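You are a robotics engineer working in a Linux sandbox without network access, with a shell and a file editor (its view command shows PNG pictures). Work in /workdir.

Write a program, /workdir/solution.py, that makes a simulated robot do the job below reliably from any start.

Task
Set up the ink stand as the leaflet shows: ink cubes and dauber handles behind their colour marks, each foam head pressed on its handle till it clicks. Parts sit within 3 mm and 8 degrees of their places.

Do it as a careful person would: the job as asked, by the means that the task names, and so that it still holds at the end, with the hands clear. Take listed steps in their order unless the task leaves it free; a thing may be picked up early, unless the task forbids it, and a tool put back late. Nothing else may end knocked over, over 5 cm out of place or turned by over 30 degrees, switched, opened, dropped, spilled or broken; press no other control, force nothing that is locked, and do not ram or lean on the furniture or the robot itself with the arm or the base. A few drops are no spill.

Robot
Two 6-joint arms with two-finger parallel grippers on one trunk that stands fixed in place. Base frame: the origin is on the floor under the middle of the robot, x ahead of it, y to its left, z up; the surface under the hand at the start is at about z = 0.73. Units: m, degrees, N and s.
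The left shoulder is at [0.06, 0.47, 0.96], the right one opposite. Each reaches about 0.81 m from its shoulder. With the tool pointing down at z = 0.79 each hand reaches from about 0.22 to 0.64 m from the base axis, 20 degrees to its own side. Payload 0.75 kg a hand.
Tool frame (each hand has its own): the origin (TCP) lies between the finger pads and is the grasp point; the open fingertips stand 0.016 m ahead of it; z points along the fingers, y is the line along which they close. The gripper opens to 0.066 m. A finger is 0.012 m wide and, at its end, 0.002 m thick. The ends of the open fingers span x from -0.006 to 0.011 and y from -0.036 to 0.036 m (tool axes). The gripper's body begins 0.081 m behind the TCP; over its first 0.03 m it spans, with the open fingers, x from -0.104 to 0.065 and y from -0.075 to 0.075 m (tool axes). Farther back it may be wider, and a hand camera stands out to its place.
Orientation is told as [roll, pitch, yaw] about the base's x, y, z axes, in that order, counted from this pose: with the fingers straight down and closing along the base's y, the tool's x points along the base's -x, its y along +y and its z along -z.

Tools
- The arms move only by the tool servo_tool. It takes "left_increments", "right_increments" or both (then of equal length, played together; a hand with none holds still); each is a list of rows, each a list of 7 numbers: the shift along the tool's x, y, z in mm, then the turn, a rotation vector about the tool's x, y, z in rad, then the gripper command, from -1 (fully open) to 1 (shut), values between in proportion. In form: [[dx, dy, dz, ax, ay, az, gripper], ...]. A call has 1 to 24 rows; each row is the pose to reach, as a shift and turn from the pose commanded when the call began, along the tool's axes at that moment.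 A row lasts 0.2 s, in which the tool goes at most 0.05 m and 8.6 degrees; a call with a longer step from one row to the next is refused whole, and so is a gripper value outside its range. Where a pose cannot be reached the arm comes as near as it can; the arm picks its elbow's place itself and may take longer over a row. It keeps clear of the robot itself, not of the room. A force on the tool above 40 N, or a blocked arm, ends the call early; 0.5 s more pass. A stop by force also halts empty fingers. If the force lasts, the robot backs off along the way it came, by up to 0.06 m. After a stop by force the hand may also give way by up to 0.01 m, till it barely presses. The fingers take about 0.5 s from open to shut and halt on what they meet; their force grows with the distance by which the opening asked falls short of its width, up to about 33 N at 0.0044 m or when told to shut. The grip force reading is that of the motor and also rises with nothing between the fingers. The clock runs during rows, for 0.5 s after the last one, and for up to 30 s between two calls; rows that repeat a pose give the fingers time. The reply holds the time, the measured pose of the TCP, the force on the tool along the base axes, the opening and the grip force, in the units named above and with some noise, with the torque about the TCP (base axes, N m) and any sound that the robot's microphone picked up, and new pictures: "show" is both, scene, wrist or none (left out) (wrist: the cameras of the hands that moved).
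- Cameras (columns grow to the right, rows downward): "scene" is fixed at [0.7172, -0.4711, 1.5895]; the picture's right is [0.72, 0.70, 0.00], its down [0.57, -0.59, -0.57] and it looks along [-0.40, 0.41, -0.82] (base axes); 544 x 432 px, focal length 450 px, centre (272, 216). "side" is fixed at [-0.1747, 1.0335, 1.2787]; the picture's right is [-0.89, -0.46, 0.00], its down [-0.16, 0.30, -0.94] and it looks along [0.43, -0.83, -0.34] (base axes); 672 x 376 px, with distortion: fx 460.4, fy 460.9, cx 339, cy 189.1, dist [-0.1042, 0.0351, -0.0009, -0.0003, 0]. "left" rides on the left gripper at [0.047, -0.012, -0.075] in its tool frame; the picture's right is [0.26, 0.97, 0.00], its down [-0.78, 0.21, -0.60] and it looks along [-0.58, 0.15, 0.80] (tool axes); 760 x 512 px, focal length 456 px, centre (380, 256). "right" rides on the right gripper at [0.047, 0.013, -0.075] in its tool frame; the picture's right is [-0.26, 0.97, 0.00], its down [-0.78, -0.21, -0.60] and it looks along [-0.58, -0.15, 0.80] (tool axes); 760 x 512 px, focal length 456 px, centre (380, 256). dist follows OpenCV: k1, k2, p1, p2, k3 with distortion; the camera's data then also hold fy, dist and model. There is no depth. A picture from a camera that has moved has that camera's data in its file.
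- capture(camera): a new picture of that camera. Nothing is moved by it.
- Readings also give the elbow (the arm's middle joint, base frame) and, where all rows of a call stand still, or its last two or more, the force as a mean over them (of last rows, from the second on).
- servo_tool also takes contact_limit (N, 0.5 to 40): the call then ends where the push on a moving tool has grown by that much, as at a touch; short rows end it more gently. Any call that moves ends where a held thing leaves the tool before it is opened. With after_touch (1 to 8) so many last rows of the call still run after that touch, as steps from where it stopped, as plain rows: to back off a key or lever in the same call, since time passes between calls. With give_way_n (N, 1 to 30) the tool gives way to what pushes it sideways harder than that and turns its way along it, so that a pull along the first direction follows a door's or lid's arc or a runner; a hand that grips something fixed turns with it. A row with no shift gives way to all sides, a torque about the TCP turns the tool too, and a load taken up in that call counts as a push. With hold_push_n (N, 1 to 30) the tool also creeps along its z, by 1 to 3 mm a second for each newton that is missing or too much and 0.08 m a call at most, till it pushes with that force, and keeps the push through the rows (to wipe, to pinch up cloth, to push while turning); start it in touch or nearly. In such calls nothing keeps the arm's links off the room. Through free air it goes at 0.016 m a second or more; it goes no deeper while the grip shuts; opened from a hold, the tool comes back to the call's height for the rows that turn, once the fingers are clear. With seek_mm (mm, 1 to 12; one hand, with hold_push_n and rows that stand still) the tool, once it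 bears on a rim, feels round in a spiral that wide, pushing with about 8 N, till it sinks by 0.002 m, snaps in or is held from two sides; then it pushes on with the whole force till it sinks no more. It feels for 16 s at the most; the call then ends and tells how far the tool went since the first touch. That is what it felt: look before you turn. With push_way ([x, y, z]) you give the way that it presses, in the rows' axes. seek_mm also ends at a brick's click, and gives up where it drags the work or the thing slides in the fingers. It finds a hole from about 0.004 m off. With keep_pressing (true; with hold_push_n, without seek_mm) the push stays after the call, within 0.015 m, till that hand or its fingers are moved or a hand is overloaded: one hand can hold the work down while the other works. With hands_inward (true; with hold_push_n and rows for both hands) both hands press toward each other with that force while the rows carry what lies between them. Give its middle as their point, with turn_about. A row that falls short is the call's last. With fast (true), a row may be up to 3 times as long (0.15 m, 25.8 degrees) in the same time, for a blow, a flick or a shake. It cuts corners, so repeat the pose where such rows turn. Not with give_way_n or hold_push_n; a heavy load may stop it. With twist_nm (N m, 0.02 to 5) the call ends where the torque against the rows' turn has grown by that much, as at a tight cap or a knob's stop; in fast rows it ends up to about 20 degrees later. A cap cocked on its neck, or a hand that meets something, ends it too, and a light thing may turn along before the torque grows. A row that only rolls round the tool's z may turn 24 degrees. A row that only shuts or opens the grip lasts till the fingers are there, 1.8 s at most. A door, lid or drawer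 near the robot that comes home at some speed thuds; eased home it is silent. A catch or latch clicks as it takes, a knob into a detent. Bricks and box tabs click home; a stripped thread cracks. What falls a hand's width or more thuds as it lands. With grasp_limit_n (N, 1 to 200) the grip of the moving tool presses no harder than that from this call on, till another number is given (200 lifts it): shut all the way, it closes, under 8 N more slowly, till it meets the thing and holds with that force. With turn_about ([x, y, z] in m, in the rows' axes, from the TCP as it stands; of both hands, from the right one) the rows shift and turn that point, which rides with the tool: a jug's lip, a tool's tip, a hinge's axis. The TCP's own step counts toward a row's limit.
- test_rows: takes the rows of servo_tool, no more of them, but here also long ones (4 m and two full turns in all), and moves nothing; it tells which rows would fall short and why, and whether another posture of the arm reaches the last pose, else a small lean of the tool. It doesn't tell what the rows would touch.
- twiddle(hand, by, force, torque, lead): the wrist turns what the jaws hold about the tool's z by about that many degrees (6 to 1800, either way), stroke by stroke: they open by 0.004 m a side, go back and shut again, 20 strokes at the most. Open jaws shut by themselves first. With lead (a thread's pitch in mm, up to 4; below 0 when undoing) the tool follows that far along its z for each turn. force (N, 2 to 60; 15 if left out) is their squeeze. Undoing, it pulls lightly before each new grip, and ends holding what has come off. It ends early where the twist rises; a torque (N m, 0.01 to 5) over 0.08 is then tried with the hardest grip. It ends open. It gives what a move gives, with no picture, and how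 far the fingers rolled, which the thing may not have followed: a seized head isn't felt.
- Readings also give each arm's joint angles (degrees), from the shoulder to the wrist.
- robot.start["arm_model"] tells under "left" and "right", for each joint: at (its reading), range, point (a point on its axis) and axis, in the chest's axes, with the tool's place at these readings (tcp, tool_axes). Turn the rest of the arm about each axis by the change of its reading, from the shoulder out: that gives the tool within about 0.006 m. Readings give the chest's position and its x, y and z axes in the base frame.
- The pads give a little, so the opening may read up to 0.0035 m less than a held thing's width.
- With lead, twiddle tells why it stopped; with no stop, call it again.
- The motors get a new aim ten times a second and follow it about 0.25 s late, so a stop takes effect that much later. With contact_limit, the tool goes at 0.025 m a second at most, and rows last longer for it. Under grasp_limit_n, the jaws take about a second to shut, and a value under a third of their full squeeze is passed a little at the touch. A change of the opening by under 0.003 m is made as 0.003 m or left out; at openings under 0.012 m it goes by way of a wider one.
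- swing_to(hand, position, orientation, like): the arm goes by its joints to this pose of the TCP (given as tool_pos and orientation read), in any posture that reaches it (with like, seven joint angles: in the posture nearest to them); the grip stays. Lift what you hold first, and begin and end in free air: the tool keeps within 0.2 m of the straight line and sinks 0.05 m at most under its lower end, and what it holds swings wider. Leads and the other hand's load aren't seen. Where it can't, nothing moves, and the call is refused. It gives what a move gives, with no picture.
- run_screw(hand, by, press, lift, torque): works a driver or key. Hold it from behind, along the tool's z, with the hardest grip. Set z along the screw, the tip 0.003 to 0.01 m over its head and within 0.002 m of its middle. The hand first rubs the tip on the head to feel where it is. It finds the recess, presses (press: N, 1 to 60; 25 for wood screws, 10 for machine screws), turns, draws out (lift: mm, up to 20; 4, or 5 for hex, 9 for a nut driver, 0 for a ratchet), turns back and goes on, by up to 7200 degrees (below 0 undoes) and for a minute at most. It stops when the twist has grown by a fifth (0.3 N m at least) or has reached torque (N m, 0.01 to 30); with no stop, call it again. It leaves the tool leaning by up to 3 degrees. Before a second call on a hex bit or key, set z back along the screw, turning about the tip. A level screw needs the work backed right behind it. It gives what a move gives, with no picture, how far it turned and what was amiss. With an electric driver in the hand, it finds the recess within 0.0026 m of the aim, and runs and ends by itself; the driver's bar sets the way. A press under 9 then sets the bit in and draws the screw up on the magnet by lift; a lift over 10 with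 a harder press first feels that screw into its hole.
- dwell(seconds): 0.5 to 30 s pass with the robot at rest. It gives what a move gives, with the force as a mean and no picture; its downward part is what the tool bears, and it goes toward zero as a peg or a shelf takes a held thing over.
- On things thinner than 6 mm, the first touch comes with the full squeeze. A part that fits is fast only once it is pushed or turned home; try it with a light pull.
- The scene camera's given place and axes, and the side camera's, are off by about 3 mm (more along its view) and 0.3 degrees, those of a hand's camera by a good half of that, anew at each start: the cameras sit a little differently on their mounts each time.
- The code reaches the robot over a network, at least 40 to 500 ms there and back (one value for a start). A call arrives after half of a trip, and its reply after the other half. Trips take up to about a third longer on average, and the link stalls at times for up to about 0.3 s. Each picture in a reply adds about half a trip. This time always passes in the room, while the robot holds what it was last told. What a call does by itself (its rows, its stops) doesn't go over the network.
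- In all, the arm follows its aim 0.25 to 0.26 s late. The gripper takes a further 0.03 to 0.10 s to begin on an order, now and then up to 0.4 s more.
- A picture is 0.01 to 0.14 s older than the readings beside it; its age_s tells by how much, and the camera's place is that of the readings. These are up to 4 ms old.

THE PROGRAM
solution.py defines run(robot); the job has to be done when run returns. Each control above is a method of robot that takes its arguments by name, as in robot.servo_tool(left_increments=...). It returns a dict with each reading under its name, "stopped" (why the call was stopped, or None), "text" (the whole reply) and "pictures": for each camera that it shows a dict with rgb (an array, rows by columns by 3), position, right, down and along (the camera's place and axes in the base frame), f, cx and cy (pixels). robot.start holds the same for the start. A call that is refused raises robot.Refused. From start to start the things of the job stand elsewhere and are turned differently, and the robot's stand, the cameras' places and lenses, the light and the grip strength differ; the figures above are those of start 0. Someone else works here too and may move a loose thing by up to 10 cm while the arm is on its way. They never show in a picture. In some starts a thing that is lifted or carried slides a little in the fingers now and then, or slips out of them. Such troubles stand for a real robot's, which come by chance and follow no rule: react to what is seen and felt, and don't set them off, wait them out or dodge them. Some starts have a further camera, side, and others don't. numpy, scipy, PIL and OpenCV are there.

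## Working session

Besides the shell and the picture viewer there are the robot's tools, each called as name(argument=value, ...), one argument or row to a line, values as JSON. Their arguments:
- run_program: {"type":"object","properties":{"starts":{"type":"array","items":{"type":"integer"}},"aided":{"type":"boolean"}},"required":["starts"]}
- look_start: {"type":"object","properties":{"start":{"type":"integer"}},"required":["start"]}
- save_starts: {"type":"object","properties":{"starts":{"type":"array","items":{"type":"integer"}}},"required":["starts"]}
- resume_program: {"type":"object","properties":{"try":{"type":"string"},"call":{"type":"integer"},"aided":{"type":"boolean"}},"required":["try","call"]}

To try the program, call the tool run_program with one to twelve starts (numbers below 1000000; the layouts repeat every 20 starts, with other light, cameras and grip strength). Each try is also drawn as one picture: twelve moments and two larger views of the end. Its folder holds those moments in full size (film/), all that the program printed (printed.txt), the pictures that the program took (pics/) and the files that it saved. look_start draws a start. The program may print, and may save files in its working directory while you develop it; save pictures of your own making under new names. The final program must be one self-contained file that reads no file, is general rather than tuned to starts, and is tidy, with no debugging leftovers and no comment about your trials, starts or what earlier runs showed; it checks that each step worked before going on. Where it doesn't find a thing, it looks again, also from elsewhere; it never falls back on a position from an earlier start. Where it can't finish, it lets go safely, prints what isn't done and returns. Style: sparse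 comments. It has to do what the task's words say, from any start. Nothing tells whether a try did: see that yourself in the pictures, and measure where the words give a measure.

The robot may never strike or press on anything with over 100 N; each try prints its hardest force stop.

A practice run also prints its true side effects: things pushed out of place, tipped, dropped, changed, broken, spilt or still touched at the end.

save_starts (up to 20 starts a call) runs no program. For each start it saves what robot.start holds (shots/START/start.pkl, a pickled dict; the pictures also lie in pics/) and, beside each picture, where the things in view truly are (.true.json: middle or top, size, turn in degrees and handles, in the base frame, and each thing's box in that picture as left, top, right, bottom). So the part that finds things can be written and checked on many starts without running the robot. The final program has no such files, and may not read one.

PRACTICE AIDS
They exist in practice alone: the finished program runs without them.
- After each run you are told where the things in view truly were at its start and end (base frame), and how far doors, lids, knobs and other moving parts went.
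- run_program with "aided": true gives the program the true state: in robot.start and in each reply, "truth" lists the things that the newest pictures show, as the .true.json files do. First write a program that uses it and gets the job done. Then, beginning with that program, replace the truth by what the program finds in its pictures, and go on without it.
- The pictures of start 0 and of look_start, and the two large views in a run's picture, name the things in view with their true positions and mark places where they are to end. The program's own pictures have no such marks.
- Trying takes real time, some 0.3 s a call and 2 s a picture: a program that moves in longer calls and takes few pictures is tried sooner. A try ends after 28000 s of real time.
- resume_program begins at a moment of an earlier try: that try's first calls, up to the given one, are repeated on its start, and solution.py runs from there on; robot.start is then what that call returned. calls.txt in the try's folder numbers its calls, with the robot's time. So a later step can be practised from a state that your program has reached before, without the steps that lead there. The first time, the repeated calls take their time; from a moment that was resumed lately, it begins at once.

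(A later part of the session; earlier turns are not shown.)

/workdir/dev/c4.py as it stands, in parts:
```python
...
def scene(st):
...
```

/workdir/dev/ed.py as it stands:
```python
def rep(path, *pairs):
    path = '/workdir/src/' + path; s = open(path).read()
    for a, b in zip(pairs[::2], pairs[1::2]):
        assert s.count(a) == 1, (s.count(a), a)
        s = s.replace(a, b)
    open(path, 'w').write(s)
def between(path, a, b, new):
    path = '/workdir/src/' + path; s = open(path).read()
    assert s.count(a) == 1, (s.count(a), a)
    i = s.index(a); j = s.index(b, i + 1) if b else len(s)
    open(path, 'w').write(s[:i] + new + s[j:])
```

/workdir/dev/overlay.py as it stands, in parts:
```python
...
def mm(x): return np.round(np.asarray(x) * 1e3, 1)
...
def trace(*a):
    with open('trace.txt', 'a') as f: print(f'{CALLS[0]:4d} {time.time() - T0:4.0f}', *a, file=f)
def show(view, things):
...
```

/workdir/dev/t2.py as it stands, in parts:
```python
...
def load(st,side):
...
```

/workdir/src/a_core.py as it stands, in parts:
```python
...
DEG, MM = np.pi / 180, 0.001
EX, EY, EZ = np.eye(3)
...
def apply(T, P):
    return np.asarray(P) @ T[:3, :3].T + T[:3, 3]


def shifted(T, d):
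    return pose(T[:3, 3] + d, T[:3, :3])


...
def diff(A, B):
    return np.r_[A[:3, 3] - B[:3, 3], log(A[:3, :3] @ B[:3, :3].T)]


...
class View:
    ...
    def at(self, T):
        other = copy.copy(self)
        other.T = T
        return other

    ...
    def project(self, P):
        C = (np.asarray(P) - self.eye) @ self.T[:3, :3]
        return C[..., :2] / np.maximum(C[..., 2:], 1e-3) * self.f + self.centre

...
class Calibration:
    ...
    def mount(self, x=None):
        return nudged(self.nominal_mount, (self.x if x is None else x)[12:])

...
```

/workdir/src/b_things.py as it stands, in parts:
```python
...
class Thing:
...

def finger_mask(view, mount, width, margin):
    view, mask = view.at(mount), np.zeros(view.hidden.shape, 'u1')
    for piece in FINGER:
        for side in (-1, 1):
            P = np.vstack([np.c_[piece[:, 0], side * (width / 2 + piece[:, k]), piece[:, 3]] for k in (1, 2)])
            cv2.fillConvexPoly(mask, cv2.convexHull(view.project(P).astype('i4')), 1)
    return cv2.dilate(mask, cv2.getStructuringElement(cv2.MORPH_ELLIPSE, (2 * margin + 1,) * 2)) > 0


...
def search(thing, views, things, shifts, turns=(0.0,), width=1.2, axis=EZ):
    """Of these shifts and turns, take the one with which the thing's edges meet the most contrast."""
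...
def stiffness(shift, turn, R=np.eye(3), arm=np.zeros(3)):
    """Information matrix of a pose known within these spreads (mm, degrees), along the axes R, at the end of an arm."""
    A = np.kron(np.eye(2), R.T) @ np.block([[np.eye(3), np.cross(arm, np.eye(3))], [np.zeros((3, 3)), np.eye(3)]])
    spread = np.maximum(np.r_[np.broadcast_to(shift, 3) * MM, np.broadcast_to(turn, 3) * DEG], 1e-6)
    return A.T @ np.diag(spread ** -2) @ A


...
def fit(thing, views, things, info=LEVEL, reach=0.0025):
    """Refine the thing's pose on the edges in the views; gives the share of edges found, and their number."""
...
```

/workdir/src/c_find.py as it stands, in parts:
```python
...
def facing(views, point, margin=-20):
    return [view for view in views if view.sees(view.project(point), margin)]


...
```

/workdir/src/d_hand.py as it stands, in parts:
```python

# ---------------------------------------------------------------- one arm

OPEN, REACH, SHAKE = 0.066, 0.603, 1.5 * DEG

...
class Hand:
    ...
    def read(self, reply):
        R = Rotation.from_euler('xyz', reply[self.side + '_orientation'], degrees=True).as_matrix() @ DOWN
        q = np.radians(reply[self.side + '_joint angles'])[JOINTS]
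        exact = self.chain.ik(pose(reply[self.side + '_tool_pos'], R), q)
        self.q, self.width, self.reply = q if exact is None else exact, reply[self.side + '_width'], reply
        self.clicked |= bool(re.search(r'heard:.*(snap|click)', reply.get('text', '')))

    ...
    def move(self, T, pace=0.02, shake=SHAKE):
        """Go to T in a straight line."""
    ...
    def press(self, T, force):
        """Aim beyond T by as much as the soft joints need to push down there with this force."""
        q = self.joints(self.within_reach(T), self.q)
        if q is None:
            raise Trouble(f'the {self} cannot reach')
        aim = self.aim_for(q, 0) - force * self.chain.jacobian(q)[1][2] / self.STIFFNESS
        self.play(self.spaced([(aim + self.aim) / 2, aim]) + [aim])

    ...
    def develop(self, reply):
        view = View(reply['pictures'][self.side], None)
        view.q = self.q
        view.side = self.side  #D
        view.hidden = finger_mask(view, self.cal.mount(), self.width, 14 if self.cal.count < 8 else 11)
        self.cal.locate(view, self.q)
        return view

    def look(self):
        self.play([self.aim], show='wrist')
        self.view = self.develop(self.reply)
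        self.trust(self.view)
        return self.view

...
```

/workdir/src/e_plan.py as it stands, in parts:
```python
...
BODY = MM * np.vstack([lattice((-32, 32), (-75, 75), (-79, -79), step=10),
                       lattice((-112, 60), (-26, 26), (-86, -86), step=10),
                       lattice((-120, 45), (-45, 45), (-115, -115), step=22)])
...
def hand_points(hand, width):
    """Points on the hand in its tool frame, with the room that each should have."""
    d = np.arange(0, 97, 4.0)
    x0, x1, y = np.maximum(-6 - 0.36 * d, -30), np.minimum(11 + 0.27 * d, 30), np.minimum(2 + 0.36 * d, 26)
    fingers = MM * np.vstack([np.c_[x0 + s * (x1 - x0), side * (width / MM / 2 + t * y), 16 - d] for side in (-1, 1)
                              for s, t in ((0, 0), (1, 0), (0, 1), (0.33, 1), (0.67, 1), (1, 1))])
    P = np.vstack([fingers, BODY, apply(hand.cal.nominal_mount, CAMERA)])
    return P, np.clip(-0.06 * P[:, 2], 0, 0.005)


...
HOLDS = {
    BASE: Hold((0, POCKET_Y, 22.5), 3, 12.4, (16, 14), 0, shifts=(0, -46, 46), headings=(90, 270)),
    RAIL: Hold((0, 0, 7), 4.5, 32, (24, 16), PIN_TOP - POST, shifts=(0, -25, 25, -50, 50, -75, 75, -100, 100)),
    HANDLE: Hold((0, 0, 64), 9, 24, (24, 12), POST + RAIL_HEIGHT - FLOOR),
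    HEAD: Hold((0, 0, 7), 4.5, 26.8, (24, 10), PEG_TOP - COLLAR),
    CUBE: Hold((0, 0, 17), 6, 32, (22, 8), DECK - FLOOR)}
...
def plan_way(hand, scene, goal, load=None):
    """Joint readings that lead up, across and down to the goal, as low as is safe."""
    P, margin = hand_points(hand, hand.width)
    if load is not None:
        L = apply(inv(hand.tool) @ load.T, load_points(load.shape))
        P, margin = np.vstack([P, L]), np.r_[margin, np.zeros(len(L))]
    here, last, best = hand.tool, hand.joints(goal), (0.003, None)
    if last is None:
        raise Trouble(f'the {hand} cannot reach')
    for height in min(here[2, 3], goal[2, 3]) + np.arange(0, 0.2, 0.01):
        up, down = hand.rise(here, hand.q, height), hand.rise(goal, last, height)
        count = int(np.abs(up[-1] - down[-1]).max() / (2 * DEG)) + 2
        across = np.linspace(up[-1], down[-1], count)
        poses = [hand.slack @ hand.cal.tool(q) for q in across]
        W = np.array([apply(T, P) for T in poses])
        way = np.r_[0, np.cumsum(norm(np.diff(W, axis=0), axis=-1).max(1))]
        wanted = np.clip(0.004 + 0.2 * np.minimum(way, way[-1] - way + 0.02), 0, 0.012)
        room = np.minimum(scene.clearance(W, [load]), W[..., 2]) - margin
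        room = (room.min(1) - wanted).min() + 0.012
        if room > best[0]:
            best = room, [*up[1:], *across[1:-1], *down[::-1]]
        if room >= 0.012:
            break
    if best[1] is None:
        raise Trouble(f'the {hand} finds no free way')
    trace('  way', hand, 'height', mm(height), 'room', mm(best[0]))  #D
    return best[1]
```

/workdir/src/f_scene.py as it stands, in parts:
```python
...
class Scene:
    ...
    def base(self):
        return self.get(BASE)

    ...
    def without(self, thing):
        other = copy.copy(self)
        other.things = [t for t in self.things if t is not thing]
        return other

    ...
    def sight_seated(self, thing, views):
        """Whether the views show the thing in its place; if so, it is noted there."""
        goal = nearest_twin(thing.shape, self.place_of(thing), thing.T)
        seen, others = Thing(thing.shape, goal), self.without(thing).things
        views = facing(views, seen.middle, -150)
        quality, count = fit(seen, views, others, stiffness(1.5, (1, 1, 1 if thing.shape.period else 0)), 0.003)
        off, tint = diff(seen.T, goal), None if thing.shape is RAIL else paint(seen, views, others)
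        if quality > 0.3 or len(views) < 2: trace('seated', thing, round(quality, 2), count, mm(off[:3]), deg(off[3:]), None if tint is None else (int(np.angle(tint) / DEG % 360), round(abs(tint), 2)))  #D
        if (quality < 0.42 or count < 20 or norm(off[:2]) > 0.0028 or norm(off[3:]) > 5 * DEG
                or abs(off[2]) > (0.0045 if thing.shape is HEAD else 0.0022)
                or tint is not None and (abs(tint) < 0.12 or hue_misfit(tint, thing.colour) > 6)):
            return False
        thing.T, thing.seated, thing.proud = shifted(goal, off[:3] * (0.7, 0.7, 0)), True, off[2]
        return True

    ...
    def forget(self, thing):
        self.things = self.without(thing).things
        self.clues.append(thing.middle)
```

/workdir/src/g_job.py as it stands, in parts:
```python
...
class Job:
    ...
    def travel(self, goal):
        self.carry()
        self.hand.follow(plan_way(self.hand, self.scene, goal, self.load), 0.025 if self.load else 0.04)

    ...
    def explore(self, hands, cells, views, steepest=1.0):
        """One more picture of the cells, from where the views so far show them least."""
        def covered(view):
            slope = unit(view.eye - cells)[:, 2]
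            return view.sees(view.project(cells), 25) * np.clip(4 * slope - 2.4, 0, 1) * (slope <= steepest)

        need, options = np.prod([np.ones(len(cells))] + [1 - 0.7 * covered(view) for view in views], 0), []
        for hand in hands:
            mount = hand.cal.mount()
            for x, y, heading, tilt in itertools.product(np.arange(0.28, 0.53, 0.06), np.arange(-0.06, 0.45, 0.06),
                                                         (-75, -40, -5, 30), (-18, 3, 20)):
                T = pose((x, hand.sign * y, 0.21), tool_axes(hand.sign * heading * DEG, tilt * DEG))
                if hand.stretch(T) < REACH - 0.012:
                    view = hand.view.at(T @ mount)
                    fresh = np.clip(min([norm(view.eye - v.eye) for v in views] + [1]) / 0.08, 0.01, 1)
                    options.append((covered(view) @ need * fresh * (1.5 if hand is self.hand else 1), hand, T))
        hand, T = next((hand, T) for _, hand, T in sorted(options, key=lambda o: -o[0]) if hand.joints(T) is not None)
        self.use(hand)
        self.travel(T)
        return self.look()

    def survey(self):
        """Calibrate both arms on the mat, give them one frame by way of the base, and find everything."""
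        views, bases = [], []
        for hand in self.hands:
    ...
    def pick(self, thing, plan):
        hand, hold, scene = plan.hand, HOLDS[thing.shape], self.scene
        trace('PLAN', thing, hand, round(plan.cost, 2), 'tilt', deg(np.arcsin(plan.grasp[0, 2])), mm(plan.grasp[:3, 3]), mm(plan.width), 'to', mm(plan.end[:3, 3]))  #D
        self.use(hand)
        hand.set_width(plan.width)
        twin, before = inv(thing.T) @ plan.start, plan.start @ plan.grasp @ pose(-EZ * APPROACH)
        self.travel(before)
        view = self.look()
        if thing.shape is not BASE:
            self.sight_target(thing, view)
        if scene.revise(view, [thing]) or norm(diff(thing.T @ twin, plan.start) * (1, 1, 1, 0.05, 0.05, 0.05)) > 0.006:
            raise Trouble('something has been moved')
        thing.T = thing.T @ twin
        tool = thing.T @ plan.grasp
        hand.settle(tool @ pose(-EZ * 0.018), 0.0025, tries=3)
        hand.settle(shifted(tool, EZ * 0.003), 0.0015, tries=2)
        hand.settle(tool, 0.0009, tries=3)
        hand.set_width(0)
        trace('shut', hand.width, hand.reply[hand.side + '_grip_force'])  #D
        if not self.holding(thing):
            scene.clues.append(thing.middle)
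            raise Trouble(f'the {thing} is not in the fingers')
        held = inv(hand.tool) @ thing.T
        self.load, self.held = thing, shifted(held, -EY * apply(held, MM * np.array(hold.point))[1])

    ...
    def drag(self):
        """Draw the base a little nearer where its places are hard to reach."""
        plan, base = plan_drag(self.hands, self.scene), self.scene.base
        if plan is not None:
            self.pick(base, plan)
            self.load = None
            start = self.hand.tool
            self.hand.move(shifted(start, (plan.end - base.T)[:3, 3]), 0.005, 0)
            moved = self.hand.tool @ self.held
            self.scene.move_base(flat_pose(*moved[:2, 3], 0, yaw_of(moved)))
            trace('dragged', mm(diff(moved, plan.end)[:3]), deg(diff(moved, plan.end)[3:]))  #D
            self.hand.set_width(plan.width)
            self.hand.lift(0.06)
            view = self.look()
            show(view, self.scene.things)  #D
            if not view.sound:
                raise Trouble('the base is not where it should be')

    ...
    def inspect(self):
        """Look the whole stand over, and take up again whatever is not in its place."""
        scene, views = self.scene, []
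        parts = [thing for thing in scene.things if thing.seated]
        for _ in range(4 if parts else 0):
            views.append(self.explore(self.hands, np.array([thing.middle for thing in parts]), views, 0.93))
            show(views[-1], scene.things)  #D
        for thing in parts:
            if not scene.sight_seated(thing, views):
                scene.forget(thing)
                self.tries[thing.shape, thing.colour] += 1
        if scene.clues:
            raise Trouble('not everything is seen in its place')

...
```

View /workdir/v/a.png

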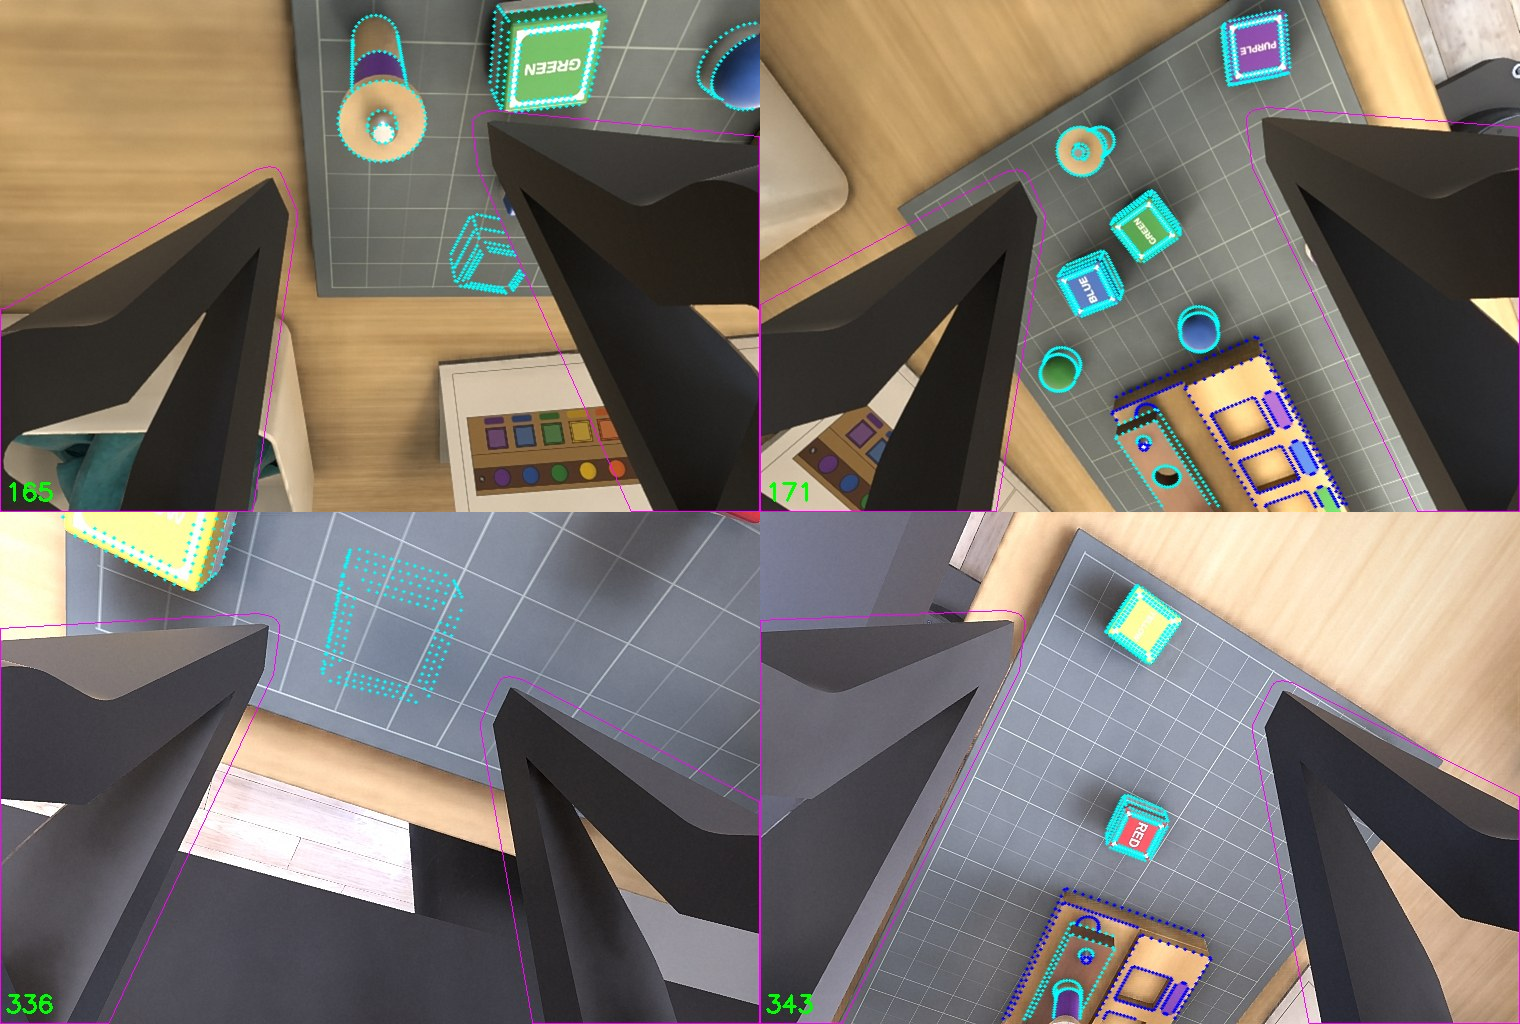

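```bash
cd /workdir && python - <<'E'
exec(open('/workdir/dev/ed.py').read())
between('b_things.py','def finger_mask(','\n\n# ------','''def silhouette(view, bodies, margin):
    """Mask of these convex bodies, each given by points."""
    mask = np.zeros(view.hidden.shape, 'u1')
    for P in bodies:
        cv2.fillConvexPoly(mask, cv2.convexHull(np.clip(view.project(P), -9000, 9000).astype('i4')), 1)
    return cv2.dilate(mask, cv2.getStructuringElement(cv2.MORPH_ELLIPSE, (2 * margin + 1,) * 2)) > 0


def fingers(width):
    return [np.vstack([np.c_[piece[:, 0], side * (width / 2 + piece[:, k]), piece[:, 3]] for k in (1, 2)])
            for piece in FINGER for side in (-1, 1)]
''')
rep('d_hand.py',"view.hidden = finger_mask(view, self.cal.mount(), self.width, 14 if self.cal.count < 8 else 11)",
"view.hidden = silhouette(view.at(self.cal.mount()), fingers(self.width), 14 if self.cal.count < 8 else 11)")
rep('e_plan.py',"""    fingers = MM * np.vstack([np.c_[x0 + s * (x1 - x0), side * (width / MM / 2 + t * y), 16 - d] for side in (-1, 1)
                              for s, t in ((0, 0), (1, 0), (0, 1), (0.33, 1), (0.67, 1), (1, 1))])
    P = np.vstack([fingers, BODY,""","""    jaws = MM * np.vstack([np.c_[x0 + s * (x1 - x0), side * (width / MM / 2 + t * y), 16 - d] for side in (-1, 1)
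                           for s, t in ((0, 0), (1, 0), (0, 1), (0.33, 1), (0.67, 1), (1, 1))])
    P = np.vstack([jaws, BODY,""",
"""    for height in min(here[2, 3], goal[2, 3]) + np.arange(0, 0.2, 0.01):
""","""    lowest = min(here[2, 3], goal[2, 3])
    if norm((here - goal)[:2, 3]) > 0.05:  # keep above the loose parts, wherever they may have got to
        tallest = max([t.shape.high[2] for t in scene.things if not t.seated and t is not load] + [0])
        lowest = max(lowest, tallest + 0.012 + here[2, 3] - apply(here, P[P[:, 2] > -0.02])[:, 2].min())
    for height in lowest + np.arange(0, 0.2, 0.01):
""")
rep('g_job.py',"""        self.travel(T)
        return self.look()
""","""        self.travel(T)
        view = self.look()
        if self.load:
            view.hidden |= silhouette(view, [self.load.corners], 25)
        return view
""",
"-EY * apply(held, MM * np.array(hold.point))[1])","-EY * apply(held, plan.grasp[:3, 3])[1])",
"hand, hold, scene = plan.hand, HOLDS[thing.shape], self.scene","hand, scene = plan.hand, self.scene",
"""            start = self.hand.tool
            self.hand.move(shifted(start, (plan.end - base.T)[:3, 3]), 0.005, 0)
            moved = self.hand.tool @ self.held
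""","""            aim = shifted(self.hand.tool, (plan.end - base.T)[:3, 3])
            for _ in range(3):
                self.hand.move(aim, 0.005, 0)
                moved = self.hand.tool @ self.held
                aim = shifted(aim, np.clip(0.7 * (plan.end - moved)[:3, 3], -0.005, 0.005) * (1, 1, 0))
                trace('  dragging', mm(diff(moved, plan.end)[:3]), np.round(self.hand.reply[self.hand.side + '_ft_force']))  #D
            self.hand.press(self.hand.tool, 0)
""",
"""        parts = [thing for thing in scene.things if thing.seated]
        for _ in range(4 if parts else 0):
            views.append(self.explore(self.hands, np.array([thing.middle for thing in parts]), views, 0.93))
            show(views[-1], scene.things)  #D
        for thing in parts:
            if not scene.sight_seated(thing, views):
                scene.forget(thing)
                self.tries[thing.shape, thing.colour] += 1
""","""        parts = [thing for thing in scene.things if thing.seated]
        while parts and len(views) < 8:
            views.append(self.explore(self.hands, np.array([thing.middle for thing in parts]), views, 0.93))
            show(views[-1], scene.things)  #D
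            if len(views) > 2:
                parts = [thing for thing in parts if not scene.sight_seated(thing, views)]
        for thing in parts:
            scene.forget(thing)
            self.tries[thing.shape, thing.colour] += 1
""")
rep('f_scene.py',"""        seen, others = Thing(thing.shape, goal), self.without(thing).things
        views = facing(views, seen.middle, -150)
        quality, count = fit(seen, views, others, stiffness(1.5, (1, 1, 1 if thing.shape.period else 0)), 0.003)
""","""        guesses, others = [Thing(thing.shape, goal) for _ in range(3)], self.without(thing).things
        views, snug = facing(views, guesses[0].middle, -150), stiffness(1.5, (1, 1, 1 if thing.shape.period else 0))
        fits = [fit(seen, views, others, snug, reach) for seen, reach in zip(guesses, (0.001, 0.002, 0.003))]
        (quality, count), seen = max(zip(fits, guesses), key=lambda f: f[0])
""")
E
./build.sh && python dev/lint.py | head -3; for r in 26 21 23; do grep -c 'lower' runs/019_start$r/trace.txt; grep -c 'in?' runs/019_start$r/trace.txt; grep -c SOUND runs/019_start$r/trace.txt; done; grep -E 'PLAN|lower|in\?|press|SOUND' runs/019_start21/trace.txt | awk '$1>=230 && $1<=400' | cut -c1-75 | head -70
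```

```text
unused globals ['PLAYS', 'SHOWN', 'TABLE', '_init', 'shape']
unknown attrs ['Refused', '__module__', 'as_matrix', 'as_rotvec', 'exists', 'servo_tool', 'step', 'swing_to']
unused methods/attrs ['info', 'persistent_id', 'persistent_load']
49
19
6
50
19
6
52
19
6
 230  466 PLAN red head left hand 4.84 tilt 38.0 [-5.1  0.  21.9] 50.8 to [
 246  498   lower [0. 0.] [-0.8  0.1  1.3] [-22.  18.   2.]
 247  501 SOUND ['heard: snap']
 247  501   press 6 [-0.4  1.1 -2.2] [-19.  16.   4.] True
 248  505   press 10 [-0.   0.6 -2.5] [-16.  12.   9.] True
 250  513 in? [ 1.5 -0.9  2.8] [-1.1 -0.6  0.6] True
 253  527 PLAN orange head left hand 0.01 tilt 0.0 [ 2.5  0.  18.5] 50.8 to
 269  561 PLAN yellow head left hand 0.27 tilt 8.0 [ 0.9  0.  19.9] 50.8 to
 286  588 PLAN green head right hand 1.17 tilt 15.0 [-0.6  0.  20.8] 50.8 t
 300  613   lower [0. 0.] [-0.  -0.5  3.3] [-1. -1.  3.]
 301  617   press 6 [-1.3 -1.  -1.1] [-21. -10.   2.] False
 302  622 SOUND ['heard: snap']
 302  622   press 10 [-1.  -0.9 -2.3] [2. 2. 8.] True
 303  626   press 14 [-0.7 -0.8 -2.6] [-7. -5. 12.] True
 305  633 in? [-0.3 -0.3  0.5] [ 1.1 -2.6 -0.5] True
 308  637 PLAN blue head right hand 1.18 tilt 15.0 [-0.6  0.  20.8] 50.8 to
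 323  669   lower [0. 0.] [-1.1 -0.   1.9] [-6. -3.  3.]
 324  673   press 6 [-0.7 -0.2 -0.6] [-16.  -6.   3.] False
 325  677 SOUND ['heard: snap']
 325  677   press 10 [-0.3 -0.3 -2.5] [16.  6. 11.] True
 326  680   press 14 [-0.5 -0.4 -2.5] [-13.  -6.  11.] True
 328  687 in? [ 0.6  0.2 -0.2] [ 1.4 -1.2 -0.5] True
 331  693 PLAN purple head right hand 0.51 tilt 8.0 [ 0.9  0.  19.9] 50.8 t
 344  718   lower [0. 0.] [0.9 0.2 2.1] [3. 0. 4.]
 345  722   press 6 [ 0.6  0.1 -0.3] [6. 2. 5.] False
 346  725 SOUND ['heard: snap']
 346  725   press 10 [ 0.1 -0.  -1.5] [ 1. -0.  9.] True
 347  728   press 14 [-0.4 -0.6 -1.7] [-11.  -3.  12.] True
 349  734 in? [-0.4 -0.2  1.3] [ 1.6 -1.2 -0.4] True
 352  739 PLAN orange head right hand 2.81 tilt 26.0 [-2.8  0.  21.7] 50.8 
 364  763   lower [0. 0.] [-0.   0.   2.7] [ 1.  1. -6.]
 365  765 SOUND ['heard: snap']
 365  765   press 6 [-0.  -0.7 -2.7] [11. 10.  5.] True
 366  768   press 10 [-0.5 -1.2 -2.6] [-7. -5.  6.] True
 368  773 in? [ 0.5 -0.  -0.2] [ 1.4 -1.4  0. ] True
 371  778 PLAN yellow head right hand 2.23 tilt 21.0 [-1.8  0.  21.4] 50.8 
 388  809   lower [0. 0.] [ 0.5 -0.2  2.6] [9. 5. 2.]
 389  812   press 6 [-0.8 -0.2 -1.9] [12. 10.  5.] False
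 390  815 SOUND ['heard: snap']
 390  815   press 10 [-0.4 -1.  -2.9] [-12.  -8.   4.] True
 391  818   press 14 [-0.7 -1.1 -3.1] [-10.  -7.  11.] True
 393  823 in? [-0.1 -1.  -0.4] [ 0.2 -0.  -0.4] True
 396  829 PLAN red cube left hand 0.15 tilt 0.0 [ 2.5  0.  27. ] 54.0 to [4
```

run_program(
  starts=[47,20,22,24,25,28,29,30],
)

```text
start 47: the program ran to its end; ended at 1053 s after 528 calls; force stops 0; side effects: none; picture: runs/020_start47/film.png
truly, at the start (base frame, m): ink stand base middle [0.58, -0.02, 0.765], turned -90.0 degrees; dauber rail middle [0.445, -0.02, 0.745], turned -90.0 degrees; ink cube middle [0.429, 0.256, 0.75], turned -83.0 degrees; dauber handle middle [0.532, 0.188, 0.775], turned -90.0 degrees; ink cube middle [0.624, 0.319, 0.75], turned -83.0 degrees; dauber handle middle [0.629, 0.256, 0.775], turned -90.0 degrees; ink cube middle [0.439, 0.321, 0.75], turned -95.0 degrees; dauber handle middle [0.443, 0.189, 0.775], turned -90.0 degrees; ink cube middle [0.529, -0.298, 0.75], turned -82.0 degrees; dauber handle middle [0.621, -0.362, 0.775], turned -90.0 degrees; ink cube middle [0.631, -0.295, 0.75], turned -103.0 degrees; dauber handle middle [0.436, -0.292, 0.775], turned -90.0 degrees; ink cube middle [0.438, -0.359, 0.75], turned -95.0 degrees; dauber handle middle [0.529, -0.359, 0.775], turned -90.0 degrees; foam head middle [0.631, 0.187, 0.751], turned -90.0 degrees; foam head middle [0.524, 0.256, 0.751], turned -90.0 degrees
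truly, at the end (base frame, m): ink stand base middle [0.538, -0.02, 0.765], turned -96.0 degrees; dauber rail middle [0.574, -0.025, 0.781], turned -96.0 degrees; ink cube middle [0.527, 0.096, 0.768], turned -96.0 degrees; dauber handle middle [0.587, 0.09, 0.793], turned -85.0 degrees; ink cube middle [0.522, 0.051, 0.768], turned -96.0 degrees; dauber handle middle [0.582, 0.044, 0.793], turned -95.0 degrees; ink cube middle [0.517, 0.005, 0.768], turned -96.0 degrees; dauber handle middle [0.577, -0.001, 0.793], turned -105.0 degrees; ink cube middle [0.513, -0.04, 0.768], turned -96.0 degrees; dauber handle middle [0.572, -0.047, 0.793], turned -73.0 degrees; ink cube middle [0.507, -0.086, 0.768], turned -96.0 degrees; dauber handle middle [0.566, -0.093, 0.793], turned -82.0 degrees; ink cube middle [0.502, -0.132, 0.768], turned -96.0 degrees; dauber handle middle [0.56, -0.14, 0.793], turned -71.0 degrees; foam head middle [0.586, 0.09, 0.835], turned -100.0 degrees; foam head middle [0.582, 0.044, 0.835], turned -94.0 degrees
The ink stand is set up.

start 20: the program ran to its end; ended at 792 s after 444 calls; force stops 0; side effects: none; picture: runs/020_start20/film.png
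truly, at the start (base frame, m): ink stand base middle [0.48, -0.02, 0.765], turned -90.0 degrees; dauber rail middle [0.324, -0.023, 0.745], turned -114.0 degrees; ink cube middle [0.329, 0.256, 0.75], turned -83.0 degrees; dauber handle middle [0.432, 0.188, 0.775], turned -90.0 degrees; ink cube middle [0.524, 0.319, 0.75], turned -83.0 degrees; dauber handle middle [0.53, 0.256, 0.775], turned -90.0 degrees; ink cube middle [0.339, 0.321, 0.75], turned -95.0 degrees; dauber handle middle [0.343, 0.189, 0.775], turned -90.0 degrees; ink cube middle [0.429, -0.298, 0.75], turned -82.0 degrees; dauber handle middle [0.521, -0.362, 0.775], turned -90.0 degrees; ink cube middle [0.531, -0.295, 0.75], turned -103.0 degrees; dauber handle middle [0.336, -0.292, 0.775], turned -90.0 degrees; ink cube middle [0.338, -0.359, 0.75], turned -95.0 degrees; dauber handle middle [0.429, -0.359, 0.775], turned -90.0 degrees; foam head middle [0.531, 0.187, 0.751], turned -90.0 degrees; foam head middle [0.424, 0.255, 0.751], turned -90.0 degrees
truly, at the end (base frame, m): ink stand base middle [0.48, -0.02, 0.765], turned -90.0 degrees; dauber rail middle [0.516, -0.02, 0.781], turned -90.0 degrees; ink cube middle [0.456, 0.094, 0.768], turned -90.0 degrees; dauber handle middle [0.516, 0.095, 0.793], turned -82.0 degrees; ink cube middle [0.456, 0.048, 0.768], turned -90.0 degrees; dauber handle middle [0.516, 0.049, 0.793], turned -113.0 degrees; ink cube middle [0.456, 0.003, 0.768], turned -91.0 degrees; dauber handle middle [0.516, 0.003, 0.793], turned -118.0 degrees; ink cube middle [0.457, -0.042, 0.768], turned -90.0 degrees; dauber handle middle [0.515, -0.044, 0.793], turned -65.0 degrees; ink cube middle [0.457, -0.088, 0.768], turned -90.0 degrees; dauber handle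 middle [0.516, -0.09, 0.793], turned -76.0 degrees; ink cube middle [0.456, -0.134, 0.768], turned -90.0 degrees; dauber handle middle [0.516, -0.136, 0.793], turned -87.0 degrees; foam head middle [0.516, 0.095, 0.835], turned -77.0 degrees; foam head middle [0.516, 0.049, 0.835], turned -101.0 degrees
The ink stand is set up.

start 22: the program ran to its end; ended at 796 s after 452 calls; force stops 0; side effects: none; picture: runs/020_start22/film.png
truly, at the start (base frame, m): ink stand base middle [0.425, -0.028, 0.765], turned -90.0 degrees; dauber rail middle [0.29, -0.028, 0.745], turned -90.0 degrees; ink cube middle [0.274, 0.248, 0.75], turned -83.0 degrees; dauber handle middle [0.378, 0.18, 0.775], turned -90.0 degrees; ink cube middle [0.47, 0.311, 0.75], turned -83.0 degrees; dauber handle middle [0.475, 0.248, 0.775], turned -90.0 degrees; ink cube middle [0.284, 0.313, 0.75], turned -95.0 degrees; dauber handle middle [0.288, 0.18, 0.775], turned -90.0 degrees; ink cube middle [0.374, -0.306, 0.75], turned -82.0 degrees; dauber handle middle [0.467, -0.37, 0.775], turned -90.0 degrees; ink cube middle [0.477, -0.303, 0.75], turned -103.0 degrees; dauber handle middle [0.281, -0.3, 0.775], turned -90.0 degrees; ink cube middle [0.283, -0.367, 0.75], turned -95.0 degrees; dauber handle middle [0.374, -0.367, 0.775], turned -90.0 degrees; foam head middle [0.476, 0.179, 0.751], turned -90.0 degrees; foam head middle [0.369, 0.247, 0.751], turned -90.0 degrees
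truly, at the end (base frame, m): ink stand base middle [0.425, -0.028, 0.765], turned -90.0 degrees; dauber rail middle [0.461, -0.028, 0.781], turned -90.0 degrees; ink cube middle [0.401, 0.086, 0.768], turned -90.0 degrees; dauber handle middle [0.461, 0.088, 0.793], turned -84.0 degrees; ink cube middle [0.401, 0.04, 0.768], turned -90.0 degrees; dauber handle middle [0.461, 0.042, 0.793], turned -106.0 degrees; ink cube middle [0.402, -0.006, 0.768], turned -90.0 degrees; dauber handle middle [0.462, -0.005, 0.793], turned -99.0 degrees; ink cube middle [0.401, -0.051, 0.768], turned -90.0 degrees; dauber handle middle [0.462, -0.05, 0.793], turned -78.0 degrees; ink cube middle [0.402, -0.097, 0.768], turned -90.0 degrees; dauber handle middle [0.461, -0.097, 0.793], turned -91.0 degrees; ink cube middle [0.401, -0.143, 0.768], turned -89.0 degrees; dauber handle middle [0.46, -0.143, 0.793], turned -81.0 degrees; foam head middle [0.461, 0.088, 0.835], turned -80.0 degrees; foam head middle [0.461, 0.042, 0.835], turned -100.0 degrees
The ink stand is set up.

start 24: the program ran to its end; ended at 912 s after 519 calls; force stops 0; side effects: none; picture: runs/020_start24/film.png
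truly, at the start (base frame, m): ink stand base middle [0.524, -0.127, 0.765], turned -89.0 degrees; dauber rail middle [0.389, -0.129, 0.745], turned -89.0 degrees; ink cube middle [0.375, 0.139, 0.75], turned -23.0 degrees; dauber handle middle [0.473, 0.08, 0.775], turned -89.0 degrees; ink cube middle [0.563, 0.213, 0.75], turned -83.0 degrees; dauber handle middle [0.569, 0.15, 0.775], turned -89.0 degrees; ink cube middle [0.378, 0.212, 0.75], turned -95.0 degrees; dauber handle middle [0.383, 0.08, 0.775], turned -89.0 degrees; ink cube middle [0.476, -0.405, 0.75], turned -81.0 degrees; dauber handle middle [0.57, -0.468, 0.775], turned -89.0 degrees; ink cube middle [0.579, -0.401, 0.75], turned -102.0 degrees; dauber handle middle [0.383, -0.401, 0.775], turned -89.0 degrees; ink cube middle [0.386, -0.468, 0.75], turned -94.0 degrees; dauber handle middle [0.477, -0.467, 0.775], turned -89.0 degrees; foam head middle [0.587, 0.09, 0.751], turned -61.0 degrees; foam head middle [0.464, 0.148, 0.751], turned -89.0 degrees
truly, at the end (base frame, m): ink stand base middle [0.524, -0.127, 0.765], turned -89.0 degrees; dauber rail middle [0.559, -0.127, 0.781], turned -89.0 degrees; ink cube middle [0.498, -0.012, 0.768], turned 1.0 degrees; dauber handle middle [0.558, -0.011, 0.793], turned -88.0 degrees; ink cube middle [0.498, -0.059, 0.768], turned -89.0 degrees; dauber handle middle [0.558, -0.057, 0.793], turned -95.0 degrees; ink cube middle [0.499, -0.104, 0.768], turned -89.0 degrees; dauber handle middle [0.559, -0.104, 0.793], turned -93.0 degrees; ink cube middle [0.5, -0.15, 0.768], turned -89.0 degrees; dauber handle middle [0.56, -0.15, 0.793], turned -65.0 degrees; ink cube middle [0.501, -0.196, 0.768], turned -89.0 degrees; dauber handle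 middle [0.56, -0.196, 0.793], turned -70.0 degrees; ink cube middle [0.501, -0.242, 0.768], turned -90.0 degrees; dauber handle middle [0.561, -0.242, 0.793], turned -68.0 degrees; foam head middle [0.558, -0.011, 0.835], turned -44.0 degrees; foam head middle [0.558, -0.057, 0.835], turned -108.0 degrees
the red head is not where it was
The ink stand is set up.

start 25: the program ran to its end; ended at 854 s after 484 calls; force stops 0; side effects: none; picture: runs/020_start25/film.png
truly, at the start (base frame, m): ink stand base middle [0.531, -0.019, 0.765], turned -90.0 degrees; dauber rail middle [0.396, -0.019, 0.745], turned -90.0 degrees; ink cube middle [0.38, 0.257, 0.75], turned -83.0 degrees; dauber handle middle [0.484, 0.189, 0.775], turned -90.0 degrees; ink cube middle [0.576, 0.32, 0.75], turned -83.0 degrees; dauber handle middle [0.581, 0.257, 0.775], turned -90.0 degrees; ink cube middle [0.391, 0.323, 0.75], turned -96.0 degrees; dauber handle middle [0.394, 0.19, 0.775], turned -90.0 degrees; ink cube middle [0.48, -0.296, 0.75], turned -82.0 degrees; dauber handle middle [0.572, -0.361, 0.775], turned -90.0 degrees; ink cube middle [0.582, -0.294, 0.75], turned -103.0 degrees; dauber handle middle [0.387, -0.291, 0.775], turned -90.0 degrees; ink cube middle [0.389, -0.357, 0.75], turned -95.0 degrees; dauber handle middle [0.48, -0.358, 0.775], turned -90.0 degrees; foam head middle [0.583, 0.188, 0.751], turned -90.0 degrees; foam head middle [0.463, 0.24, 0.751], turned -168.0 degrees
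truly, at the end (base frame, m): ink stand base middle [0.498, -0.023, 0.765], turned -93.0 degrees; dauber rail middle [0.533, -0.026, 0.781], turned -93.0 degrees; ink cube middle [0.48, 0.093, 0.768], turned -93.0 degrees; dauber handle middle [0.54, 0.089, 0.793], turned -91.0 degrees; ink cube middle [0.478, 0.046, 0.768], turned -93.0 degrees; dauber handle middle [0.538, 0.043, 0.793], turned -121.0 degrees; ink cube middle [0.476, 0.001, 0.768], turned -93.0 degrees; dauber handle middle [0.535, -0.003, 0.793], turned -104.0 degrees; ink cube middle [0.473, -0.045, 0.768], turned -93.0 degrees; dauber handle middle [0.532, -0.049, 0.793], turned -76.0 degrees; ink cube middle [0.469, -0.091, 0.768], turned -93.0 degrees; dauber handle middle [0.53, -0.094, 0.793], turned -84.0 degrees; ink cube middle [0.467, -0.137, 0.768], turned -93.0 degrees; dauber handle middle [0.528, -0.14, 0.793], turned -83.0 degrees; foam head middle [0.54, 0.089, 0.835], turned -76.0 degrees; foam head middle [0.538, 0.043, 0.835], turned -165.0 degrees
not everything is seen in its place
The ink stand is set up.

start 28: the program ran to its end; ended at 919 s after 495 calls; force stops 0; side effects: none; picture: runs/020_start28/film.png
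truly, at the start (base frame, m): ink stand base middle [0.53, -0.02, 0.765], turned -90.0 degrees; dauber rail middle [0.395, -0.02, 0.745], turned -90.0 degrees; ink cube middle [0.379, 0.256, 0.75], turned -83.0 degrees; dauber handle middle [0.482, 0.188, 0.775], turned -90.0 degrees; ink cube middle [0.574, 0.319, 0.75], turned -83.0 degrees; dauber handle middle [0.58, 0.256, 0.775], turned -90.0 degrees; ink cube middle [0.389, 0.321, 0.75], turned -95.0 degrees; dauber handle middle [0.393, 0.189, 0.775], turned -90.0 degrees; ink cube middle [0.479, -0.298, 0.75], turned -82.0 degrees; dauber handle middle [0.571, -0.362, 0.775], turned -90.0 degrees; ink cube middle [0.581, -0.295, 0.75], turned -103.0 degrees; dauber handle middle [0.386, -0.292, 0.775], turned -90.0 degrees; ink cube middle [0.388, -0.359, 0.75], turned -95.0 degrees; dauber handle middle [0.479, -0.359, 0.775], turned -90.0 degrees; foam head middle [0.581, 0.187, 0.751], turned -90.0 degrees; foam head middle [0.474, 0.255, 0.751], turned -90.0 degrees
truly, at the end (base frame, m): ink stand base middle [0.53, -0.02, 0.765], turned -90.0 degrees; dauber rail middle [0.566, -0.02, 0.781], turned -90.0 degrees; ink cube middle [0.506, 0.095, 0.768], turned -90.0 degrees; dauber handle middle [0.566, 0.095, 0.793], turned -95.0 degrees; ink cube middle [0.506, 0.049, 0.768], turned -91.0 degrees; dauber handle middle [0.566, 0.049, 0.793], turned -111.0 degrees; ink cube middle [0.507, 0.003, 0.768], turned -90.0 degrees; dauber handle middle [0.565, 0.004, 0.793], turned -87.0 degrees; ink cube middle [0.507, -0.042, 0.768], turned -90.0 degrees; dauber handle middle [0.566, -0.043, 0.793], turned -66.0 degrees; ink cube middle [0.506, -0.089, 0.768], turned -90.0 degrees; dauber handle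 middle [0.566, -0.089, 0.793], turned -79.0 degrees; ink cube middle [0.506, -0.135, 0.768], turned -90.0 degrees; dauber handle middle [0.565, -0.135, 0.793], turned -65.0 degrees; foam head middle [0.566, 0.095, 0.835], turned -82.0 degrees; foam head middle [0.566, 0.049, 0.835], turned -105.0 degrees
the red cube is not where it was
The ink stand is set up.

start 29: the program ran to its end; ended at 854 s after 451 calls; force stops 0; side effects: none; picture: runs/020_start29/film.png
truly, at the start (base frame, m): ink stand base middle [0.425, -0.076, 0.765], turned -90.0 degrees; dauber rail middle [0.29, -0.076, 0.745], turned -90.0 degrees; ink cube middle [0.273, 0.2, 0.75], turned -83.0 degrees; dauber handle middle [0.377, 0.132, 0.775], turned -90.0 degrees; ink cube middle [0.469, 0.263, 0.75], turned -83.0 degrees; dauber handle middle [0.485, 0.188, 0.775], turned 50.0 degrees; ink cube middle [0.284, 0.265, 0.75], turned -96.0 degrees; dauber handle middle [0.287, 0.132, 0.775], turned -90.0 degrees; ink cube middle [0.373, -0.354, 0.75], turned -82.0 degrees; dauber handle middle [0.466, -0.418, 0.775], turned -90.0 degrees; ink cube middle [0.476, -0.351, 0.75], turned -103.0 degrees; dauber handle middle [0.28, -0.348, 0.775], turned -90.0 degrees; ink cube middle [0.282, -0.415, 0.75], turned -95.0 degrees; dauber handle middle [0.373, -0.415, 0.775], turned -90.0 degrees; foam head middle [0.476, 0.131, 0.751], turned -90.0 degrees; foam head middle [0.369, 0.199, 0.751], turned -90.0 degrees
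truly, at the end (base frame, m): ink stand base middle [0.425, -0.076, 0.765], turned -90.0 degrees; dauber rail middle [0.461, -0.076, 0.781], turned -90.0 degrees; ink cube middle [0.4, 0.038, 0.768], turned -90.0 degrees; dauber handle middle [0.461, 0.039, 0.793], turned -100.0 degrees; ink cube middle [0.4, -0.007, 0.768], turned -90.0 degrees; dauber handle middle [0.461, -0.007, 0.793], turned 19.0 degrees; ink cube middle [0.401, -0.053, 0.768], turned -90.0 degrees; dauber handle middle [0.461, -0.052, 0.793], turned -106.0 degrees; ink cube middle [0.4, -0.099, 0.768], turned -90.0 degrees; dauber handle middle [0.461, -0.099, 0.793], turned -65.0 degrees; ink cube middle [0.401, -0.145, 0.768], turned -90.0 degrees; dauber handle middle [0.461, -0.145, 0.793], turned -85.0 degrees; ink cube middle [0.401, -0.19, 0.768], turned -90.0 degrees; dauber handle middle [0.461, -0.191, 0.793], turned -82.0 degrees; foam head middle [0.461, 0.039, 0.835], turned -76.0 degrees; foam head middle [0.461, -0.007, 0.835], turned -115.0 degrees
the orange handle is not seen in its place
The ink stand is set up.

start 30: the program ran to its end; ended at 788 s after 451 calls; force stops 0; side effects: none; picture: runs/020_start30/film.png
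truly, at the start (base frame, m): ink stand base middle [0.48, -0.07, 0.765], turned -90.0 degrees; dauber rail middle [0.345, -0.07, 0.745], turned -90.0 degrees; ink cube middle [0.329, 0.206, 0.75], turned -83.0 degrees; dauber handle middle [0.432, 0.138, 0.775], turned -90.0 degrees; ink cube middle [0.524, 0.269, 0.75], turned -83.0 degrees; dauber handle middle [0.53, 0.206, 0.775], turned -90.0 degrees; ink cube middle [0.339, 0.271, 0.75], turned -95.0 degrees; dauber handle middle [0.343, 0.139, 0.775], turned -90.0 degrees; ink cube middle [0.429, -0.348, 0.75], turned -82.0 degrees; dauber handle middle [0.521, -0.412, 0.775], turned -90.0 degrees; ink cube middle [0.531, -0.345, 0.75], turned -103.0 degrees; dauber handle middle [0.336, -0.342, 0.775], turned -90.0 degrees; ink cube middle [0.338, -0.409, 0.75], turned -95.0 degrees; dauber handle middle [0.429, -0.409, 0.775], turned -90.0 degrees; foam head middle [0.531, 0.137, 0.751], turned -90.0 degrees; foam head middle [0.424, 0.205, 0.751], turned -90.0 degrees
truly, at the end (base frame, m): ink stand base middle [0.48, -0.07, 0.765], turned -90.0 degrees; dauber rail middle [0.516, -0.07, 0.781], turned -90.0 degrees; ink cube middle [0.456, 0.044, 0.768], turned -90.0 degrees; dauber handle middle [0.516, 0.046, 0.793], turned -97.0 degrees; ink cube middle [0.457, -0.002, 0.768], turned -90.0 degrees; dauber handle middle [0.516, 0.0, 0.793], turned -122.0 degrees; ink cube middle [0.456, -0.046, 0.768], turned -90.0 degrees; dauber handle middle [0.517, -0.047, 0.793], turned -113.0 degrees; ink cube middle [0.456, -0.093, 0.768], turned -90.0 degrees; dauber handle middle [0.516, -0.093, 0.793], turned -75.0 degrees; ink cube middle [0.456, -0.139, 0.768], turned -90.0 degrees; dauber handle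 middle [0.516, -0.139, 0.793], turned -75.0 degrees; ink cube middle [0.456, -0.185, 0.768], turned -90.0 degrees; dauber handle middle [0.515, -0.185, 0.793], turned -68.0 degrees; foam head middle [0.516, 0.046, 0.835], turned -71.0 degrees; foam head middle [0.516, 0.0, 0.835], turned -110.0 degrees
The ink stand is set up.
```

```bash
cd /workdir && cat > dev/st.py <<'E'
import sys,glob,re
import numpy as np
def vecs(l): return [np.array(v.split(),float) for v in re.findall(r'\[([-\d. ]+)\]',l)]
for d in sorted(sum([glob.glob(f'runs/{a}*') for a in sys.argv[1:]],[])):
    L=open(d+'/trace.txt').read().split('\n'); T='\n'.join(L)
    big=[]; last={}
    for l in L:
        if ' load ' in l:
            w=l.split(); q=float(re.search(r' (\d\.\d+) ',l[10:]).group(1))
            if w[0] not in last or q>last[w[0]][0]: last[w[0]]=(q,' '.join(x for x in w[3:5] if x.isalpha()),vecs(l))
    big=[f'{k}:{n} {v[0]} {v[1]}' for k,(q,n,v) in last.items() if np.linalg.norm(v[0])>3.2 or np.linalg.norm(v[1])>5]
    stalls=max([len(x.split('\n')) for x in re.findall(r'(?:.* lower .*\n)+',T)]+[1])-1
    print(d[5:],'snap',T.count('snap'),'thud',T.count('thud'),'stop',T.count('STOP'),'plans',T.count('PLAN'),'in?',T.count('in?'),'maxlower',stalls,'minq',min(q for q,_,_ in last.values()),'|',[l[:4].strip()+l[17:] for l in L if 'TROUBLE' in l],big)
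E
python dev/st.py 019 020
```

```text
019_start21 snap 6 thud 0 stop 0 plans 28 in? 19 maxlower 6 minq 0.67 | ['165 something has been moved', '568 not everything is seen in its place'] []
019_start23 snap 6 thud 0 stop 0 plans 25 in? 19 maxlower 7 minq 0.7 | ['168 the blue handle is not seen in its place', '336 the red cube is not where it was'] []
019_start26 snap 6 thud 0 stop 0 plans 19 in? 19 maxlower 5 minq 0.69 | ['82 the red handle is not seen in its place', '110 the orange handle is not seen in its place'] []
019_start27 snap 0 thud 0 stop 0 plans 2 in? 5 maxlower 10 minq 0.88 | ['134 the rail does not go in', '151 the base was not found', '168 the base was not found', '185 the base was not found'] ['71:rail [ 3.7 -0.1  5. ] [-0.1  4.8  0.2]', '117:rail [ 2.8 -0.   2.8] [ 0.1  3.  -0.1]', '188:rail [-5.5 -0.  -4.6] [ 0.  -5.4 -0.2]']
020_start20 snap 6 thud 0 stop 0 plans 19 in? 19 maxlower 6 minq 0.62 | [] []
020_start22 snap 6 thud 0 stop 0 plans 19 in? 19 maxlower 7 minq 0.72 | [] []
020_start24 snap 6 thud 0 stop 0 plans 25 in? 19 maxlower 6 minq 0.59 | ['194 the red head is not where it was'] []
020_start25 snap 6 thud 0 stop 0 plans 20 in? 19 maxlower 6 minq 0.71 | ['474 not everything is seen in its place'] []
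020_start28 snap 6 thud 0 stop 0 plans 21 in? 20 maxlower 4 minq 0.72 | ['341 the red cube is not where it was'] []
020_start29 snap 6 thud 0 stop 0 plans 19 in? 19 maxlower 6 minq 0.68 | ['96 the orange handle is not seen in its place'] []
020_start30 snap 6 thud 0 stop 0 plans 20 in? 19 maxlower 5 minq 0.7 | [] []
020_start47 snap 6 thud 0 stop 0 plans 22 in? 20 maxlower 5 minq 0.66 | [] ['425:yellow cube [ 0.6 -0.7  3.4] [ 0.2  2.  -0.5]']
```

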